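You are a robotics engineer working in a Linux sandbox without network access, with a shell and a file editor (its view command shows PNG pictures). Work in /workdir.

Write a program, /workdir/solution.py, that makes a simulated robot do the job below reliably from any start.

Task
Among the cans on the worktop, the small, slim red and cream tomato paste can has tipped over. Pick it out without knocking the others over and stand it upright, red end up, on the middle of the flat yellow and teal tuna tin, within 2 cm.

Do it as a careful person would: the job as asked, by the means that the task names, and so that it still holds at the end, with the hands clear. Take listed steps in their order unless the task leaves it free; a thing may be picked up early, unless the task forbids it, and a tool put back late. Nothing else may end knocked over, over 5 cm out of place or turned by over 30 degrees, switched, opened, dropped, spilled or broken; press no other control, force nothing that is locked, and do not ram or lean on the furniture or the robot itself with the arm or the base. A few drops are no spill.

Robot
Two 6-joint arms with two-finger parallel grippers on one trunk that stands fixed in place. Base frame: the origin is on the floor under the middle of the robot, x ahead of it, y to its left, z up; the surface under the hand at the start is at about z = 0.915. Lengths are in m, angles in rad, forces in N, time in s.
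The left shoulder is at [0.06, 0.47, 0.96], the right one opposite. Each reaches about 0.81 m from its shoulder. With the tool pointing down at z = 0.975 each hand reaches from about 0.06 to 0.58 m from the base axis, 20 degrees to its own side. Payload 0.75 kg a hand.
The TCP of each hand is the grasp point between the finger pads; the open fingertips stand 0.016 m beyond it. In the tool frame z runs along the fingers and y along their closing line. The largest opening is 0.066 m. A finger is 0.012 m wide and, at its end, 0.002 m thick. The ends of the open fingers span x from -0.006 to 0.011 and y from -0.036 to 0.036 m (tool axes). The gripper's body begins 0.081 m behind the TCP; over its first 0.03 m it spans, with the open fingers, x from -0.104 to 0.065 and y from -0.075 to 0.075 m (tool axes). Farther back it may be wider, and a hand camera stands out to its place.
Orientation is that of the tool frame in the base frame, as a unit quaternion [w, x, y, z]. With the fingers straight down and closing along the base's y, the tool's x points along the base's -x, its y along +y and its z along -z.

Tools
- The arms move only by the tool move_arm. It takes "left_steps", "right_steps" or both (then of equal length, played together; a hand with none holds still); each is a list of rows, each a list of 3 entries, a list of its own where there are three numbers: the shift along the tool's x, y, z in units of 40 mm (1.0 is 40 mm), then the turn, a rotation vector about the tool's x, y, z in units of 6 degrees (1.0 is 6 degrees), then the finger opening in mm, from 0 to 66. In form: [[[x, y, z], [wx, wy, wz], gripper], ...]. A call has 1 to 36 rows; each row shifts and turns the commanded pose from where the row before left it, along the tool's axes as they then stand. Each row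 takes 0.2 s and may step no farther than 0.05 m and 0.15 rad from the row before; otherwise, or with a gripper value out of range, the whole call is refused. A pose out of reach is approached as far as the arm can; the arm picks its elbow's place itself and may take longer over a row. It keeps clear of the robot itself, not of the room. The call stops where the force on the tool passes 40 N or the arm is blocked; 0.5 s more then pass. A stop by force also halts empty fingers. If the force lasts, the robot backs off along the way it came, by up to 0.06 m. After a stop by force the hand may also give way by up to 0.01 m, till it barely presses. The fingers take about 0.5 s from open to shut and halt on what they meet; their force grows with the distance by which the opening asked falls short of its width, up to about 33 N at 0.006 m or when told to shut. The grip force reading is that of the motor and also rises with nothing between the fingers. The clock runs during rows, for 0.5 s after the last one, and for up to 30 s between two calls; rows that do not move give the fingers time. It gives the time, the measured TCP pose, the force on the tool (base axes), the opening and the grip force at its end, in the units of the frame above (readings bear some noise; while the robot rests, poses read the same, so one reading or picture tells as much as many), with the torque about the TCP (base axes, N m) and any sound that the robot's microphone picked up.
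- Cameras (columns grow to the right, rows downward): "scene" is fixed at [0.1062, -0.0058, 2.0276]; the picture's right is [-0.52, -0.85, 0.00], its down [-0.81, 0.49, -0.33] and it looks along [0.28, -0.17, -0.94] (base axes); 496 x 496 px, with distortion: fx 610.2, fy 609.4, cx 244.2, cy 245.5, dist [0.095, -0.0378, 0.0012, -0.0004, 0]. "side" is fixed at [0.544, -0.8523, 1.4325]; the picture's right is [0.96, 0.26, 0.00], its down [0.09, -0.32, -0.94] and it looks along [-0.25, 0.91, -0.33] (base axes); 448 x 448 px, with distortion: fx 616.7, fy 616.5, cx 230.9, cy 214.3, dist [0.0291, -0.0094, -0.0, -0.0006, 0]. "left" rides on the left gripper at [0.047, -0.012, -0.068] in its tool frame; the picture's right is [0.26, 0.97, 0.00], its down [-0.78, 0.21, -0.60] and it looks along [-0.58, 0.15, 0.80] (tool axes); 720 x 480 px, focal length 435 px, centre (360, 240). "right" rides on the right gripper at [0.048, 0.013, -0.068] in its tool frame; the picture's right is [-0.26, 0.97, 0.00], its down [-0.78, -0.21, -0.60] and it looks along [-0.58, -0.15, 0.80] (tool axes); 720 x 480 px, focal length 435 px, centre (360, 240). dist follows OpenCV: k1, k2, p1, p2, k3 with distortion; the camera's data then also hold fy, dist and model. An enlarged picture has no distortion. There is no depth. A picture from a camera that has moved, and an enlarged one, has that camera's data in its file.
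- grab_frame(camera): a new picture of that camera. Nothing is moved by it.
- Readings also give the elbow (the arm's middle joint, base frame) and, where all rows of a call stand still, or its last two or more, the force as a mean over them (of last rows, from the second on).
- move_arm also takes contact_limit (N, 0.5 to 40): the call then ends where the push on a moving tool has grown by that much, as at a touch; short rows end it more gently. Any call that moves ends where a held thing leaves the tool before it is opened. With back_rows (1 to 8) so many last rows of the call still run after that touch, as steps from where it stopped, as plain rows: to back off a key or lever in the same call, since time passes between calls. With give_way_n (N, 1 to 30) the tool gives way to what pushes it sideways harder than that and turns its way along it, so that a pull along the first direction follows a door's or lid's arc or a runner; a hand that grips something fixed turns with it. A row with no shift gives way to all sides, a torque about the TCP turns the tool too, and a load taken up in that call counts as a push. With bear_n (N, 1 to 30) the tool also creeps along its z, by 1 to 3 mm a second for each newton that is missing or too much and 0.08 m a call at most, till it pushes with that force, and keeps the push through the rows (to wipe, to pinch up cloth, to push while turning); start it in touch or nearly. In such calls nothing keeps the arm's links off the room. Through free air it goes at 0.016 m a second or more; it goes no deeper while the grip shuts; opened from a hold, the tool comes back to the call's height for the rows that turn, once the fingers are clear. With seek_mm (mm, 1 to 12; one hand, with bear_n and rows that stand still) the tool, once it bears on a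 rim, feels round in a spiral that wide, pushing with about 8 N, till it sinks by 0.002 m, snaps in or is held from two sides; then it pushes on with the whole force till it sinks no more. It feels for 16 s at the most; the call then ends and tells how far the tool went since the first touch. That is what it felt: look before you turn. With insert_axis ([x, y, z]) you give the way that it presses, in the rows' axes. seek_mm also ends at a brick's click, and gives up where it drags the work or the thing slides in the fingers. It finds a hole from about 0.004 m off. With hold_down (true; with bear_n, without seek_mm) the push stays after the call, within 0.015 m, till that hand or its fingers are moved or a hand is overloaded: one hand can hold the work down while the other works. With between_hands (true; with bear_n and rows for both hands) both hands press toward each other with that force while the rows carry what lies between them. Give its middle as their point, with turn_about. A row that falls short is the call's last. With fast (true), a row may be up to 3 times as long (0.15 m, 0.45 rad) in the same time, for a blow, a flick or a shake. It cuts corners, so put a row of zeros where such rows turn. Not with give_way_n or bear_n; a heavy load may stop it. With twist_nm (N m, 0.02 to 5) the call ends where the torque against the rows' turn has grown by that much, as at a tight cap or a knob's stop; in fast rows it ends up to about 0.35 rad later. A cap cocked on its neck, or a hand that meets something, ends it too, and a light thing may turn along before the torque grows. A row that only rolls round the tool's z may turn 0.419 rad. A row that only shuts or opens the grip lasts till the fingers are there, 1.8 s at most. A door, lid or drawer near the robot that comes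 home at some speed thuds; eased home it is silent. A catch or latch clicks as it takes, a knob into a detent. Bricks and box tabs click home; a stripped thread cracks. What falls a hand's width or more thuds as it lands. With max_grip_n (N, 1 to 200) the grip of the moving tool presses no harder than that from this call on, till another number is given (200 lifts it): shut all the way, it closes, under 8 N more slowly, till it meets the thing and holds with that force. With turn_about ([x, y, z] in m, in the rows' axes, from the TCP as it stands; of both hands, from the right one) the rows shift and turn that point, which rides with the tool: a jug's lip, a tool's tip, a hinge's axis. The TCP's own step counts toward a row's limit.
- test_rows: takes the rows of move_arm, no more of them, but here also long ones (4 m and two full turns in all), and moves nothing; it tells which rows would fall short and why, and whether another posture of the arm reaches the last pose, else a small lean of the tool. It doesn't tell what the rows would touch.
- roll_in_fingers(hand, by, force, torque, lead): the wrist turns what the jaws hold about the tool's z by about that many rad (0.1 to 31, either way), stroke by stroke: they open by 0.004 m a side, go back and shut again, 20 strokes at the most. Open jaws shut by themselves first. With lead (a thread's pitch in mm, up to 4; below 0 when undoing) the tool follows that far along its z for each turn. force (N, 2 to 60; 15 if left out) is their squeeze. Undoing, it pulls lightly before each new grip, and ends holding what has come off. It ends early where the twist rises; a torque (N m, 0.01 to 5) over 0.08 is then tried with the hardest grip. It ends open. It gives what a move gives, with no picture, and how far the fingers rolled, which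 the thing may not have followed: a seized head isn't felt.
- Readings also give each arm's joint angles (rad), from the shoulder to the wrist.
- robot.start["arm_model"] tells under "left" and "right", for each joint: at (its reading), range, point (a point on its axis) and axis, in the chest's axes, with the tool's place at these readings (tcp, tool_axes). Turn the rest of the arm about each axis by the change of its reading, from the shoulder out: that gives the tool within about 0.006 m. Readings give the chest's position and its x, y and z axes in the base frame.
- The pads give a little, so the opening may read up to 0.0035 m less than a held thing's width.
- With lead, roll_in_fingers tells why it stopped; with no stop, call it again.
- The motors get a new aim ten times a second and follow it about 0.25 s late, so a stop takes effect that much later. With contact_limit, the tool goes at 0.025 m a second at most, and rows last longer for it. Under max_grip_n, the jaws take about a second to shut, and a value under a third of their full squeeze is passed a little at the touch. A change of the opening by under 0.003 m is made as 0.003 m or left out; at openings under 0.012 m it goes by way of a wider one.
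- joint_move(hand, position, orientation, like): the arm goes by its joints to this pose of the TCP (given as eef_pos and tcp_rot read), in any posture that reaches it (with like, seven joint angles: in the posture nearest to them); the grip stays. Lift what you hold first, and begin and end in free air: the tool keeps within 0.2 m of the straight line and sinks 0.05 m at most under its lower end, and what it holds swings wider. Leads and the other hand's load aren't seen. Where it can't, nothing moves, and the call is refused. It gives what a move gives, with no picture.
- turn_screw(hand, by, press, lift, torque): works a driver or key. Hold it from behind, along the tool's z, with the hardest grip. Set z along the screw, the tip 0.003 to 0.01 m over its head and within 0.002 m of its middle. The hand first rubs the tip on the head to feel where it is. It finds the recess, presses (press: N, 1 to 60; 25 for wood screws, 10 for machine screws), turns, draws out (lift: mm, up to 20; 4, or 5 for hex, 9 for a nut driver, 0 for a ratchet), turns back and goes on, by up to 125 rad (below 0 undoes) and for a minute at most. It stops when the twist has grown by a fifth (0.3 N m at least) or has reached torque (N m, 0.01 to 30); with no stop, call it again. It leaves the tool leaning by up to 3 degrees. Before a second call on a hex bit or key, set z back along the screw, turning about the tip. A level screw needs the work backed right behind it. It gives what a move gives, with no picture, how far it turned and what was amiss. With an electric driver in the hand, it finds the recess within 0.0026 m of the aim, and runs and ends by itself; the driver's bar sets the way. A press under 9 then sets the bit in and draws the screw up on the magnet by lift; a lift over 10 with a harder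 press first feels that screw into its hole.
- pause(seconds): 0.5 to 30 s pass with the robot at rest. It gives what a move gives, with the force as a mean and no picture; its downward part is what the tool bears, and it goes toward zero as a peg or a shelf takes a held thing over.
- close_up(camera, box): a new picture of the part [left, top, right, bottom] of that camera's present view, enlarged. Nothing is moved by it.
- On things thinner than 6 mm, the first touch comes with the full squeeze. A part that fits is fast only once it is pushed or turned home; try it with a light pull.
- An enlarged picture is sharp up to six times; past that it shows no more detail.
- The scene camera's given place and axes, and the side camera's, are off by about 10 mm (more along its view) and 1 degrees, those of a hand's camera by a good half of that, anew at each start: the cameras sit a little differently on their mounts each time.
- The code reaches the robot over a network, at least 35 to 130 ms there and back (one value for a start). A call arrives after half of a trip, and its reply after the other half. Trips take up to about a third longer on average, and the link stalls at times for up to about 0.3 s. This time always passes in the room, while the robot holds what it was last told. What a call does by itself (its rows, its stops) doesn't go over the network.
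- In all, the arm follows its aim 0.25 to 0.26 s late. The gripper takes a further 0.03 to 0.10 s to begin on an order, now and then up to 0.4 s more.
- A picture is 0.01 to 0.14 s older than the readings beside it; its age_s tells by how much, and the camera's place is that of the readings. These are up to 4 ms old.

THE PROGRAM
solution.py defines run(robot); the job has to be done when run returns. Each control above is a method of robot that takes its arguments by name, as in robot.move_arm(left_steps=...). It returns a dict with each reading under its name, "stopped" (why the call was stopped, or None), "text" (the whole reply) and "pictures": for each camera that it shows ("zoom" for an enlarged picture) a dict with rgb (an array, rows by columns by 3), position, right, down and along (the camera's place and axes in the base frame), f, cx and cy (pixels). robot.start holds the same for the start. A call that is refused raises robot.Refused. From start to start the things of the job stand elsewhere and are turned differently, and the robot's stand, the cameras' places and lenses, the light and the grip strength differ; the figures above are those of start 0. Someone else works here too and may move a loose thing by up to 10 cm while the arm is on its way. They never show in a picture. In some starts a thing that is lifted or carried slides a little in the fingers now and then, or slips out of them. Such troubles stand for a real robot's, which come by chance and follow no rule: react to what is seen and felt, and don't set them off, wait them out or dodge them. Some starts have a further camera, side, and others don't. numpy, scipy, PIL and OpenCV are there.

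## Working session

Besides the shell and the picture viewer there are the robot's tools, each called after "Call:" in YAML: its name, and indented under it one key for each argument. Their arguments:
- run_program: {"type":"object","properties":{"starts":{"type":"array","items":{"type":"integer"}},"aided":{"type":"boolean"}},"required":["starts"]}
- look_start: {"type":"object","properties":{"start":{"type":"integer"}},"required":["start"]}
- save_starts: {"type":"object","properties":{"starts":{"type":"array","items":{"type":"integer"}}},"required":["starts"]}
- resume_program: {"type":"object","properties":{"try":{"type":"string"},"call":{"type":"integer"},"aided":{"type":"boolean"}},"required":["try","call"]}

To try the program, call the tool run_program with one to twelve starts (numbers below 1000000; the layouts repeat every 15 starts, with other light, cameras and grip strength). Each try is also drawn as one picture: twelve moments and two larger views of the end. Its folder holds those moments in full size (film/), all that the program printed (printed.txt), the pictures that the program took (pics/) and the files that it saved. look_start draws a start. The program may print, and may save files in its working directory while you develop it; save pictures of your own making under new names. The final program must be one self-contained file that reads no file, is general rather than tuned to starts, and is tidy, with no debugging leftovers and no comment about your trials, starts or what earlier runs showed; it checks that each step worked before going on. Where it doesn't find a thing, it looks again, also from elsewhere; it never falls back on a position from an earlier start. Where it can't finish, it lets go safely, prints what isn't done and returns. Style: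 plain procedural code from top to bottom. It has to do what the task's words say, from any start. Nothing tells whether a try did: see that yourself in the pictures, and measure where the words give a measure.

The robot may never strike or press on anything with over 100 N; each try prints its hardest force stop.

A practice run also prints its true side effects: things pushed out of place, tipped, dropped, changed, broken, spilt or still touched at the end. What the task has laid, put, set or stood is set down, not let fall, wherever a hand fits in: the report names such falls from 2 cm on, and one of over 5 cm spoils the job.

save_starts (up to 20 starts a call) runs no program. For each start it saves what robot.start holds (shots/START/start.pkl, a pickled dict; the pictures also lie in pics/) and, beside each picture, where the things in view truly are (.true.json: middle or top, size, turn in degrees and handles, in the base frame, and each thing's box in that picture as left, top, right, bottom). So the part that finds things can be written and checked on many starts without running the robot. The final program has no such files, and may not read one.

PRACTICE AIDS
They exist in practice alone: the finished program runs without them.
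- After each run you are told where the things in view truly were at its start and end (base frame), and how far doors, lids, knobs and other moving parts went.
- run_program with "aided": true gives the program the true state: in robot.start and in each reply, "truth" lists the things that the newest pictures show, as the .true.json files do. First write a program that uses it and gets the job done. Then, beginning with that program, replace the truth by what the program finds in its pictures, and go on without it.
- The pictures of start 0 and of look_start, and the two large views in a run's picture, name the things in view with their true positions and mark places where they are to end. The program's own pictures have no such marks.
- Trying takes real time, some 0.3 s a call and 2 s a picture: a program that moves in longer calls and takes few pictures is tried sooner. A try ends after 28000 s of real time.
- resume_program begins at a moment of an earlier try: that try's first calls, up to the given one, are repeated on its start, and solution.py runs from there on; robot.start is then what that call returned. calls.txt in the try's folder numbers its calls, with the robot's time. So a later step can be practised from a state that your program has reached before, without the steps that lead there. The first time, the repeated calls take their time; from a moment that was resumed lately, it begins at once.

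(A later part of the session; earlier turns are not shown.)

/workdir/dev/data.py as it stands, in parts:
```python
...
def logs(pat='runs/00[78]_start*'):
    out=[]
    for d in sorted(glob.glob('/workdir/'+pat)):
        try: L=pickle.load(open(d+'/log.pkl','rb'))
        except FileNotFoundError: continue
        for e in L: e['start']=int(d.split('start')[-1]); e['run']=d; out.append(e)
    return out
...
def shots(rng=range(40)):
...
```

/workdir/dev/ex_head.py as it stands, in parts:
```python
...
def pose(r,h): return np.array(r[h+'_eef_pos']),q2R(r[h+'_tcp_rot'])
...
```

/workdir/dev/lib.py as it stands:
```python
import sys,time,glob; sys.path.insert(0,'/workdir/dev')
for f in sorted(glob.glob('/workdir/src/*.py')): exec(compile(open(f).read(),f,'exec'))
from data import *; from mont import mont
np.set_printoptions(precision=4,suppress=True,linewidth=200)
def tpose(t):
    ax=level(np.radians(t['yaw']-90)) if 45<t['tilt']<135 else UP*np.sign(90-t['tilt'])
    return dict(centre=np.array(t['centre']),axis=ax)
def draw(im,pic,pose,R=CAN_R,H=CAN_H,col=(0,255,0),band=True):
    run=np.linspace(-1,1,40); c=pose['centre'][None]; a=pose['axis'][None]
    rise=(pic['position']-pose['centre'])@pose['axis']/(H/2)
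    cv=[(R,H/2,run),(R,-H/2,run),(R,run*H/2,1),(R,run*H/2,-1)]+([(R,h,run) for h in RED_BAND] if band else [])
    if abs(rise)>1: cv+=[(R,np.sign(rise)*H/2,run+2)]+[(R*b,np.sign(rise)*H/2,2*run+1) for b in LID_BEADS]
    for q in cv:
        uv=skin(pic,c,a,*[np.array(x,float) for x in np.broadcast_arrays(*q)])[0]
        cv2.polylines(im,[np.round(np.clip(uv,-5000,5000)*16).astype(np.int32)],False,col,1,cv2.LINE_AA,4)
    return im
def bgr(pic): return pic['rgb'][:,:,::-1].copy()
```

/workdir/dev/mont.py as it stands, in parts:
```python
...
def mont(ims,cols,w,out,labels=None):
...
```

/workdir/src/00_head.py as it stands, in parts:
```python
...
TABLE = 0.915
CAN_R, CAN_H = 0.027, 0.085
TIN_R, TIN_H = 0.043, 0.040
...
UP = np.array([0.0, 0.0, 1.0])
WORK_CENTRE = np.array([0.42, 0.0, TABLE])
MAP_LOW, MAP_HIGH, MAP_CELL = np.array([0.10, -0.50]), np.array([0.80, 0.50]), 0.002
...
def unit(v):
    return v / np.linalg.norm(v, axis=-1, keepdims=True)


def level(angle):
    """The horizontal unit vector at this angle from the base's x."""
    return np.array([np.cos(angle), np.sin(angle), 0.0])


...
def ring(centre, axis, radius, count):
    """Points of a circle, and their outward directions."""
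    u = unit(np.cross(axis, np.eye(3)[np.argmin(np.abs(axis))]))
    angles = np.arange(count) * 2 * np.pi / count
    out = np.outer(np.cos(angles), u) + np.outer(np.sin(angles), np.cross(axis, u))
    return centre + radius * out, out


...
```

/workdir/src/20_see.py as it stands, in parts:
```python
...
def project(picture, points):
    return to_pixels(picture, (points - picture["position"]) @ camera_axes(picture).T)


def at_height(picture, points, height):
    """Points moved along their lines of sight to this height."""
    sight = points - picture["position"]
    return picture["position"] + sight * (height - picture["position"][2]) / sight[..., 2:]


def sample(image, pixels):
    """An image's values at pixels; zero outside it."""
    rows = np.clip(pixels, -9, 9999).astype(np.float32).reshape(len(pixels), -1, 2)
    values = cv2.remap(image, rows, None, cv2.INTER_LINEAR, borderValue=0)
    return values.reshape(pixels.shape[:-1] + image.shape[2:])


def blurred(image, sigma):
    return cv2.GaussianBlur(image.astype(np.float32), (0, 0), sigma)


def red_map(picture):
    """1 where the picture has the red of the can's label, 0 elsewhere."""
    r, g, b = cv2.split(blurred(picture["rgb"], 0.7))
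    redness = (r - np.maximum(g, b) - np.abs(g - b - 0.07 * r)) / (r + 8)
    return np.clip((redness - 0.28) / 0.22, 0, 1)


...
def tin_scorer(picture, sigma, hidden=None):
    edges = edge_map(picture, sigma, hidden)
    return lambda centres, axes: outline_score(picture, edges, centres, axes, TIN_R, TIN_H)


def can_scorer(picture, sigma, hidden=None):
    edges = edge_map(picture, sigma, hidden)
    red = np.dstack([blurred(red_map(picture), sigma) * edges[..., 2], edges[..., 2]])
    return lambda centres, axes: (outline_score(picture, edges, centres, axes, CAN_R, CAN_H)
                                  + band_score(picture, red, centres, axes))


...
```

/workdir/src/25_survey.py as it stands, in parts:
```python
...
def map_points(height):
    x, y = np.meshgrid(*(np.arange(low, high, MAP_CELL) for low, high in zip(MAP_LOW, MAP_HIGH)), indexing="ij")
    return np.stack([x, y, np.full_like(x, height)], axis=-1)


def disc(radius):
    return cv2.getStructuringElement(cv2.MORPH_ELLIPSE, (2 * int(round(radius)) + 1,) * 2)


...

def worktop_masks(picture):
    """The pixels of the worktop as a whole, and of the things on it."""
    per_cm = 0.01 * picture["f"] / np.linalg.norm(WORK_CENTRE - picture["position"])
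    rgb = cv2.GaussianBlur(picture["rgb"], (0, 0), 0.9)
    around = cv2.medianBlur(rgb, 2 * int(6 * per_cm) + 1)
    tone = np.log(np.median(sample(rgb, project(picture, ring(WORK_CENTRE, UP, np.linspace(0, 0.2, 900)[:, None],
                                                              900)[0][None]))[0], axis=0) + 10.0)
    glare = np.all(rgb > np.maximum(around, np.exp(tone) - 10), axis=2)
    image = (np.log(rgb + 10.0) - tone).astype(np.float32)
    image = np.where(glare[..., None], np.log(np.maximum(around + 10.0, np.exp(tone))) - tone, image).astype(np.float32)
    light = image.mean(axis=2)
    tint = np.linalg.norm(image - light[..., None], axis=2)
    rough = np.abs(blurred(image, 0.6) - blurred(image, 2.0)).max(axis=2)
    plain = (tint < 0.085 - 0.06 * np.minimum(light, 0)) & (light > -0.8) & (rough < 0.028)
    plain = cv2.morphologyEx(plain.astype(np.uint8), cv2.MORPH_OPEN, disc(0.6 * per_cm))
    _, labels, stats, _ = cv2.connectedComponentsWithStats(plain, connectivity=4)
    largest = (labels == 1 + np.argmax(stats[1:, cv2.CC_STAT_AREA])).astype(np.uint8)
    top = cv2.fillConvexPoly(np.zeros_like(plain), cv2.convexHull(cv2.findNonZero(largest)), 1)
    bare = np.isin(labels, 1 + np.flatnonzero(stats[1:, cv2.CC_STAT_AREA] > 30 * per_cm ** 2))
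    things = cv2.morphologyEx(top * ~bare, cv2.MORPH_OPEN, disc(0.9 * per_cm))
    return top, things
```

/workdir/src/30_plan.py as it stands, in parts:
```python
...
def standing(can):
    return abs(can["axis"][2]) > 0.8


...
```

View /workdir/pics/m.png

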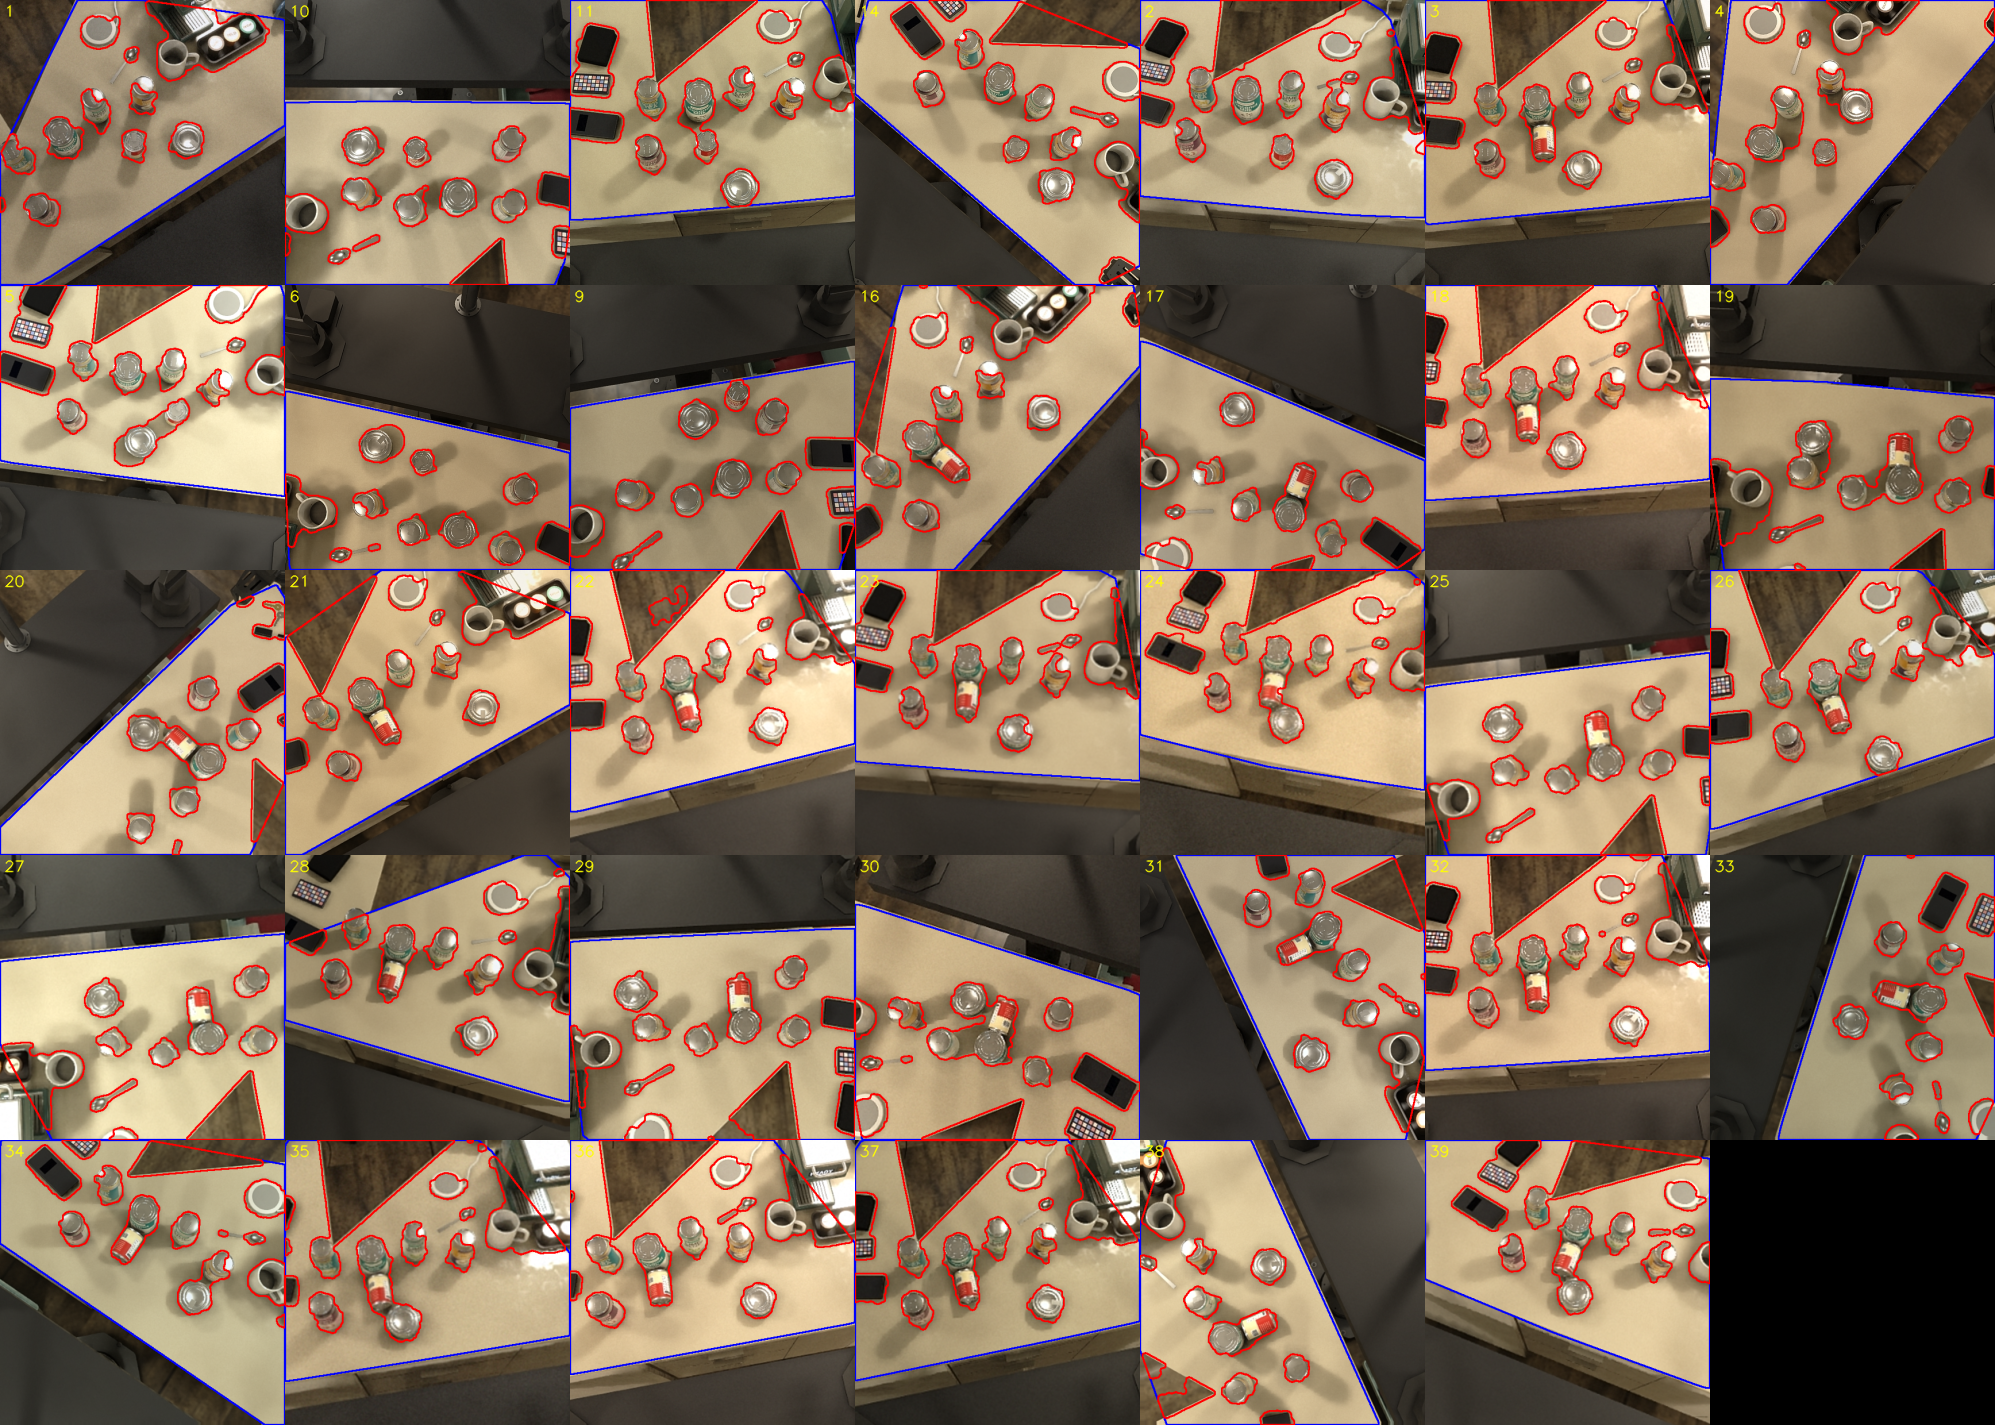

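```bash
cd /workdir && python3 - <<'EOF'
s=open('src/25_survey.py').read()
a=s.index('def worktop_masks')
s=s[:a]+'''def worktop_masks(picture):
    """The pixels of the worktop as a whole, and of all that is not bare worktop; shade and glare count as bare."""
    per_cm = 0.01 * picture["f"] / np.linalg.norm(WORK_CENTRE - picture["position"])
    rgb = cv2.GaussianBlur(picture["rgb"], (0, 0), 0.9)
    middle = ring(WORK_CENTRE, UP, np.random.default_rng(0).uniform(0, 0.2, (900, 1)), 900)[0]
    tone = np.median(sample(rgb, project(picture, middle)), axis=0)
    around = np.maximum(cv2.medianBlur(rgb, 2 * int(6 * per_cm) + 1), tone)
    glare = np.all(rgb >= around, axis=2)
    image = np.log((np.where(glare[..., None], around, rgb) + 10.0) / (tone + 10.0))
    light = image.mean(axis=2)
    tint = np.linalg.norm(image - light[..., None], axis=2)
    rough = np.abs(blurred(image, 0.6) - blurred(image, 2.0)).max(axis=2)
    plain = (tint < 0.08 - 0.08 * np.minimum(light, 0)) & (light > -1.15) & (rough < 0.03)
    labels, count = ndimage.label(cv2.morphologyEx(plain.astype(np.uint8), cv2.MORPH_OPEN, disc(0.5 * per_cm)))
    lit_area = np.bincount(labels[light > -0.3], minlength=count + 1)[1:] / per_cm ** 2
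    top = cv2.convexHull(cv2.findNonZero((labels == 1 + np.argmax(lit_area)).astype(np.uint8)))
    things = cv2.morphologyEx(np.isin(labels, 1 + np.flatnonzero(lit_area > 30), invert=True).astype(np.uint8),
                              cv2.MORPH_OPEN, disc(0.6 * per_cm))
    things |= cv2.dilate(things, disc(1.2 * per_cm)) & (rgb[..., 2] > around[..., 2] + 30)
    return cv2.fillConvexPoly(np.zeros_like(things), top, 1), things


def distance_to(cells):
    """Distance from the marked cells of a map; below zero inside them."""
    return (ndimage.distance_transform_edt(~cells) - ndimage.distance_transform_edt(cells)) * MAP_CELL


def covered(mask, picture, height):
    """The map's cells that, raised to this height, fall on a picture's mask."""
    return sample(mask.astype(np.float32), project(picture, map_points(height))) > 0.5


def worktop_maps(picture, top, things, can, tin):
    """Maps of the distance to the worktop's edge, to anything on it and to anything tall but can and tin."""
    cells, worktop = map_points(TABLE)[..., :2], covered(top, picture, TABLE)
    offset = cells - can["centre"][:2]
    from_can = np.linalg.norm(offset, axis=-1) - CAN_R
    if not standing(can):
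        along = unit(can["axis"][:2])
        from_can = np.maximum(np.abs(offset @ along) - CAN_H / 2, np.abs(offset @ (along[::-1] * [1, -1])) - CAN_R)
    others = (np.maximum.accumulate(worktop, axis=0) & (from_can > 0.008)
              & (np.linalg.norm(cells - tin[:2], axis=-1) > TIN_R + 0.008))
    layers = np.array([covered(things, picture, TABLE + height) for height in np.linspace(0.005, 0.09, 9)])
    maps = dict(to_edge=distance_to(~worktop))
    for name, marked, least in (("to_things", layers[0], 0.008), ("to_tall", layers.mean(axis=0) > 0.8, 0.017)):
        solid = cv2.morphologyEx((marked & others).astype(np.uint8), cv2.MORPH_OPEN, disc(least / MAP_CELL))
        maps[name] = distance_to(solid > 0)
    return maps


def likely_poses(score, spots, axes, count):
    """The best poses on a grid of spots and axes, no two alike."""
    poses = []
    if len(spots):
        parts = np.array_split(spots, len(spots) // 2000 + 1)
        scores = np.array([np.concatenate([score(part, axis[None]) for part in parts]) for axis in axes])
        best, which = scores.max(axis=0), scores.argmax(axis=0)
        while len(poses) < count and best.max() > 0:
            at = np.argmax(best)
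            poses.append(dict(centre=spots[at], axis=axes[which[at]], score=best[at]))
            best[np.linalg.norm(spots - spots[at], axis=1) < 0.03] = 0
    return poses


def likely_tins(picture, top, things):
    spots = map_points(TABLE + TIN_H / 2)[::2, ::2][(covered(things, picture, TABLE + TIN_H)
                                                     & covered(top, picture, TABLE))[::2, ::2]]
    return likely_poses(tin_scorer(picture, 1.2), spots, [UP], 5)


def likely_cans(picture, top, things):
    score, worktop = can_scorer(picture, 1.2), distance_to(covered(top, picture, TABLE)) < 0.02
    upright = (covered(things, picture, TABLE + CAN_H) & worktop)[::2, ::2]
    lying = ((distance_to(covered(red_map(picture), picture, TABLE + CAN_R)) < 0.02) & worktop)[::2, ::2]
    headings = [level(angle) for angle in np.radians(np.arange(0, 360, 15))]
    poses = (likely_poses(score, map_points(TABLE + CAN_H / 2)[::2, ::2][upright], [UP, -UP], 5)
             + likely_poses(score, map_points(TABLE + CAN_R)[::2, ::2][lying], headings, 2))
    return sorted(poses, key=lambda pose: -pose["score"])


'''
open('src/25_survey.py','w').write(s)
EOF
cat > dev/t_cand.py <<'EOF'
exec(open('/workdir/dev/lib.py').read())
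E=[e for e in logs() if e['tag'][1:]=='survey' and e['tag'][0]!='0'] if sys.argv[1]=='a' else shots(range(0,40))
ims=[]
for e in E:
    pic=e['pic']; t0=time.time(); top,th=worktop_masks(pic); im=bgr(pic)
    tins=likely_tins(pic,top,th); cans=likely_cans(pic,top,th)
    tt=tpose(e['truth']['tuna can']); tc=tpose(e['truth']['tomato paste can'])
    d=lambda p,t: np.linalg.norm((at_height(pic,p['centre'],t['centre'][2])-t['centre'])[:2])
    f=lambda P,t: ' '.join(('*%.2f'%p['score']+('' if p['axis']@t['axis']>0.9 else '!') if d(p,t)<0.04 else '%.2f'%p['score']) for p in P[:4])
    print(e['start'],e['tag'][0],'tin',f(tins,tt),'| can',f(cans,tc),'%.1fs'%(time.time()-t0),'ON' if tc['centre'][2]>0.98 else '')
EOF
python3 dev/t_cand.py a; python3 dev/t_cand.py b | awk '{printf "%s ; ", $0; if (NR%2==0) print ""}'
```

```text
1 1 tin *0.76 0.75 0.58 0.53 | can *0.84 0.62 0.57 0.57 1.0s 
10 1 tin 0.76 0.69 *0.67 0.57 | can *0.63 0.61 0.59 0.54 1.0s 
10 2 tin 0.76 0.69 0.58 0.49 | can *0.66 0.65 0.60 0.54 0.9s ON
11 1 tin *0.80 0.70 0.62 0.54 | can *0.95 0.56 0.54 *0.54! 1.1s 
11 2 tin *0.80 0.70 0.64 0.54 | can *0.95 *0.64! 0.55 0.54 1.1s 
11 3 tin 0.70 0.62 *0.57 0.54 | can *0.75 *0.54! 0.54 0.52 0.9s ON
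14 1 tin 0.75 *0.73 0.66 0.59 | can *0.73 0.59 0.54 0.52 0.9s 
14 2 tin 0.75 0.67 *0.65 0.59 | can *0.64 0.54 0.53 0.52 0.9s ON
2 1 tin *0.77 0.68 0.60 0.51 | can *1.01 *0.57! 0.55 0.53 1.2s 
2 2 tin *0.76 0.68 0.60 0.52 | can *1.11 *0.60! 0.55 0.53 1.2s 
2 3 tin *0.76 0.68 0.59 0.53 | can *1.17 *0.55! 0.54 0.53 1.2s 
2 4 tin *0.77 0.68 0.60 0.51 | can *1.15 *0.61! 0.55 0.54 1.2s 
2 5 tin *0.76 0.68 0.59 0.51 | can *1.14 *0.66! 0.55 0.54 1.2s 
3 1 tin *0.75 0.71 0.56 0.51 | can *1.16 *0.77! *0.66! 0.57 1.0s 
3 2 tin *0.75 0.72 0.55 0.52 | can *0.98 *0.59! 0.57 0.54 1.1s 
3 3 tin 0.72 *0.58 0.54 0.52 | can *0.91 0.57 0.55 *0.53! 1.1s ON
4 1 tin *0.82 0.65 0.61 0.59 | can 0.59 *0.57 0.53 0.53 0.8s 
4 2 tin 0.66 *0.64 0.61 0.59 | can *0.71 0.62 *0.60! 0.52 0.8s ON
5 1 tin *0.80 0.73 0.64 0.54 | can *0.68 0.57 *0.57! 0.57 0.9s 
5 2 tin *0.81 0.73 0.64 0.52 | can *0.81 0.58 0.57 0.55 0.9s 
5 3 tin *0.84 0.73 0.64 0.54 | can *0.60 0.58 0.58 0.55 0.9s 
5 4 tin *0.85 0.73 0.64 0.54 | can *0.71 0.58 0.57 0.55 0.8s 
5 5 tin *0.85 0.73 0.64 0.54 | can *0.67 0.58 0.57 0.55 0.8s 
6 1 tin *0.76 0.75 0.70 0.56 | can 0.63 0.58 *0.56 0.54 0.7s 
6 2 tin 0.75 0.70 *0.69 0.56 | can 0.64 *0.59 0.58 0.54 0.8s ON
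9 1 tin *0.77 0.71 0.71 0.58 | can 0.71 0.64 *0.57 0.57 1.0s 
9 2 tin *0.76 0.71 0.71 0.58 | can 0.71 *0.65 0.64 0.57 0.9s 
9 3 tin 0.72 0.71 *0.59 0.58 | can 0.71 *0.66 0.64 0.56 0.9s ON
0 0 tin *0.74 0.51 0.51 0.44 | can *1.20 *0.92! *0.71! 0.57 0.8s  ; 1 0 tin 0.76 *0.75 0.57 0.50 | can *1.15 0.89 0.63 *0.61! 0.9s  ; 
2 0 tin *0.68 0.66 0.52 0.51 | can *0.97 *0.74! *0.61! 0.53 0.9s  ; 3 0 tin 0.70 *0.64 0.54 0.42 | can *1.00 *0.79! *0.71! 0.54 0.9s  ; 
4 0 tin *0.79 0.67 0.58 0.56 | can *1.29 *0.93! *0.63! 0.62 0.7s  ; 5 0 tin *0.78 0.73 0.66 0.51 | can *1.12 *0.89! *0.58! 0.57 0.8s  ; 
6 0 tin 0.75 *0.73 0.70 0.56 | can *1.45 0.94 0.63 0.57 0.8s  ; 7 0 tin 0.73 *0.67 0.56 0.45 | can *1.09 *0.79! 0.57 *0.53! 0.9s  ; 
8 0 tin 0.73 *0.69 0.56 0.55 | can *1.13 *0.87! 0.56 0.54 1.0s  ; 9 0 tin 0.72 *0.65 0.61 0.52 | can *1.06 0.74 0.53 0.47 1.0s  ; 
10 0 tin 0.71 0.64 *0.55 0.52 | can *1.06 *0.74! 0.51 0.50 0.9s  ; 11 0 tin 0.68 *0.60 0.55 0.47 | can *1.08 *0.86! *0.71! 0.55 1.0s  ; 
12 0 tin 0.73 0.62 *0.52 0.51 | can *1.05 *0.80! 0.51 0.50 0.9s  ; 13 0 tin 0.71 *0.68 0.58 0.57 | can *1.14 *0.79! 0.55 0.54 1.0s  ; 
14 0 tin 0.75 *0.73 0.66 0.59 | can *1.16 0.81 0.60 0.54 0.9s  ; 15 0 tin *0.66 0.52 0.50 0.46 | can *1.03 0.85 *0.44! 0.41 1.1s  ; 
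16 0 tin *0.77 0.74 0.62 0.53 | can *1.15 0.91 *0.66! 0.63 1.1s  ; 17 0 tin *0.74 0.70 0.67 0.64 | can *1.25 0.82 *0.68! 0.53 0.8s  ; 
18 0 tin 0.69 *0.69 0.58 0.51 | can *1.14 *0.87! *0.69! 0.54 1.0s  ; 19 0 tin 0.71 0.61 0.57 *0.54 | can *0.98 0.80 0.51 0.45 1.0s  ; 
20 0 tin *0.73 0.69 0.58 0.49 | can *1.45 0.88 0.53 0.52 1.0s  ; 21 0 tin *0.75 0.74 0.61 0.54 | can *1.22 0.91 *0.64! 0.61 1.1s  ; 
22 0 tin *0.69 0.69 0.53 *0.43 | can *1.10 *0.85! *0.70! 0.54 1.1s  ; 23 0 tin 0.71 *0.70 0.50 0.45 | can *0.99 *0.73! 0.62 0.52 1.1s  ; 
24 0 tin *0.60 0.51 0.51 0.43 | can *1.10 *0.77! *0.63! 0.52 0.9s  ; 25 0 tin 0.75 0.61 *0.56 0.46 | can *1.11 0.76 0.56 *0.49! 1.1s  ; 
26 0 tin 0.69 *0.66 0.51 0.43 | can *1.15 *0.88! *0.73! 0.53 1.2s  ; 27 0 tin 0.82 0.66 *0.61 0.60 | can *1.17 0.74 0.60 0.53 1.0s  ; 
28 0 tin *0.77 0.75 0.57 0.54 | can *1.10 *0.86! 0.63 *0.61! 0.8s  ; 29 0 tin 0.73 0.70 *0.63 0.58 | can *0.96 0.74 0.52 0.51 1.0s  ; 
30 0 tin *0.69 0.57 0.51 0.50 | can *1.06 0.93 0.47 *0.47! 1.1s  ; 31 0 tin *0.77 0.68 0.58 0.53 | can *1.16 0.97 0.59 0.58 0.9s  ; 
32 0 tin 0.69 *0.67 0.51 0.48 | can *1.16 *0.87! *0.72! 0.54 1.3s  ; 33 0 tin 0.69 *0.68 0.64 0.55 | can *1.29 *0.88! *0.57! 0.54 0.9s  ; 
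34 0 tin *0.76 0.67 0.57 0.51 | can *1.23 *0.87! 0.55 0.55 0.9s  ; 35 0 tin 0.67 *0.64 0.50 0.47 | can *1.01 0.72 *0.66! 0.60 1.1s  ; 
36 0 tin 0.73 *0.72 0.53 0.48 | can *1.08 *0.81! 0.57 0.56 1.3s  ; 37 0 tin 0.71 *0.67 0.55 0.51 | can *1.08 0.86 *0.69! 0.56 1.2s  ; 
38 0 tin *0.72 0.69 0.63 0.52 | can *1.34 0.92 *0.63! 0.55 0.9s  ; 39 0 tin *0.63 0.55 0.47 0.45 | can *1.10 *0.75! *0.60! 0.56 1.0s  ; 
```

```bash
cd /workdir
python3 - <<'EOF'
import sys; sys.path.insert(0,'dev')
from data import *; from mont import mont
L=logs()
E=[e for e in L if (e['tag'][1:]=='zover' and e['tag'][0]!='0')][:16]
mont([e['pic']['rgb'][:,:,::-1].copy() for e in E],8,240,'pics/m.png',[f"{e['start']} {e['tag']}" for e in E])
EOF
grep -A9 -h "^err" runs/008_start{4,10}/out.txt | grep -E "down|left " | cut -c1-150 | head -40
```

```text
  down 1 [ 0.5862 -0.886  11.1   ] [ 1.3 -3.3  4.9]
  down 2 [-0.0138  0.414   7.2   ] [ 1.  -4.   4.4]
  down 3 [ 0.0862 -0.086   6.8   ] [ 1.6 -3.4  6.4]
  down 4 [ 0.5862 -0.886   6.7   ] [-2.5  3.   8.1]
  down 5 [ 0.5862 -1.086   6.7   ] [-1.1  2.2 11.2]
0left t=28 [0.437, 0.023, 0.957] 0 59.0 [0.46, -0.133, 0.935] [0.3956 0.0384 0.9732] 0.0659 [  8.8 -16.8  -3.5]
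  down 1 [-0.8597  0.5932 10.5   ] [1.8 2.7 5. ]
  down 2 [-1.1597  1.4932  6.4   ] [2.6 3.4 5.3]
  down 3 [-0.8597  1.8932  3.6   ] [2.2 1.5 6.5]
  down 4 [-0.5597  2.9932  3.5   ] [ 3.6  4.  10.7]
  down 5 [0.4403 3.4932 3.4   ] [ 4.7  6.6 13.5]
1left t=56 [0.459, -0.136, 0.997] 0 63.0 [0.46, -0.133, 0.935] [ 0.4116 -0.1481  1.0305] 0.0659 [11.7 12.8  1.8]
  down 1 [ 0.2489 -0.8665 13.3   ] [-2.5  3.1  1.4]
  down 2 [ 1.0489 -0.8665 12.    ] [ 0.8 -3.5  4. ]
  down 3 [ 1.6489 -0.5665  7.6   ] [ 0.9 -3.2  3.9]
  down 4 [ 2.0489 -0.6665  5.2   ] [ 1.  -4.   4.7]
  down 5 [ 2.5489 -1.0665  5.1   ] [ 0.8 -3.5  6.3]
0left t=29 [0.45, -0.048, 0.957] 0 61.0 [0.428, -0.203, 0.935] [ 0.3965 -0.0345  0.9742] 0.0658 [  8.7 -18.9  -2.9]
  down 1 [-0.5316  0.3631 11.8   ] [0.7 0.4 4.8]
  down 2 [-0.5316  0.1631  7.7   ] [1.2 0.5 6.3]
  down 3 [-1.0316  0.1631  3.6   ] [0.4 1.1 5.1]
  down 4 [-0.7316  0.4631 -0.2   ] [0.9 1.3 5.3]
  down 5 [-0.7316 -0.0369 -2.3   ] [2.1 1.8 7.3]
  down 6 [ 0.0684  0.4631 -2.6   ] [ 0.1  1.1 10.6]
  down 7 [ 0.4684  1.1631 -2.9   ] [-1.3  1.6 13.5]
1left t=60 [0.444, -0.212, 0.997] 0 45.0 [0.428, -0.203, 0.935] [ 0.3767 -0.2144  1.0316] 0.0661 [10.9  9.3  0. ]
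```

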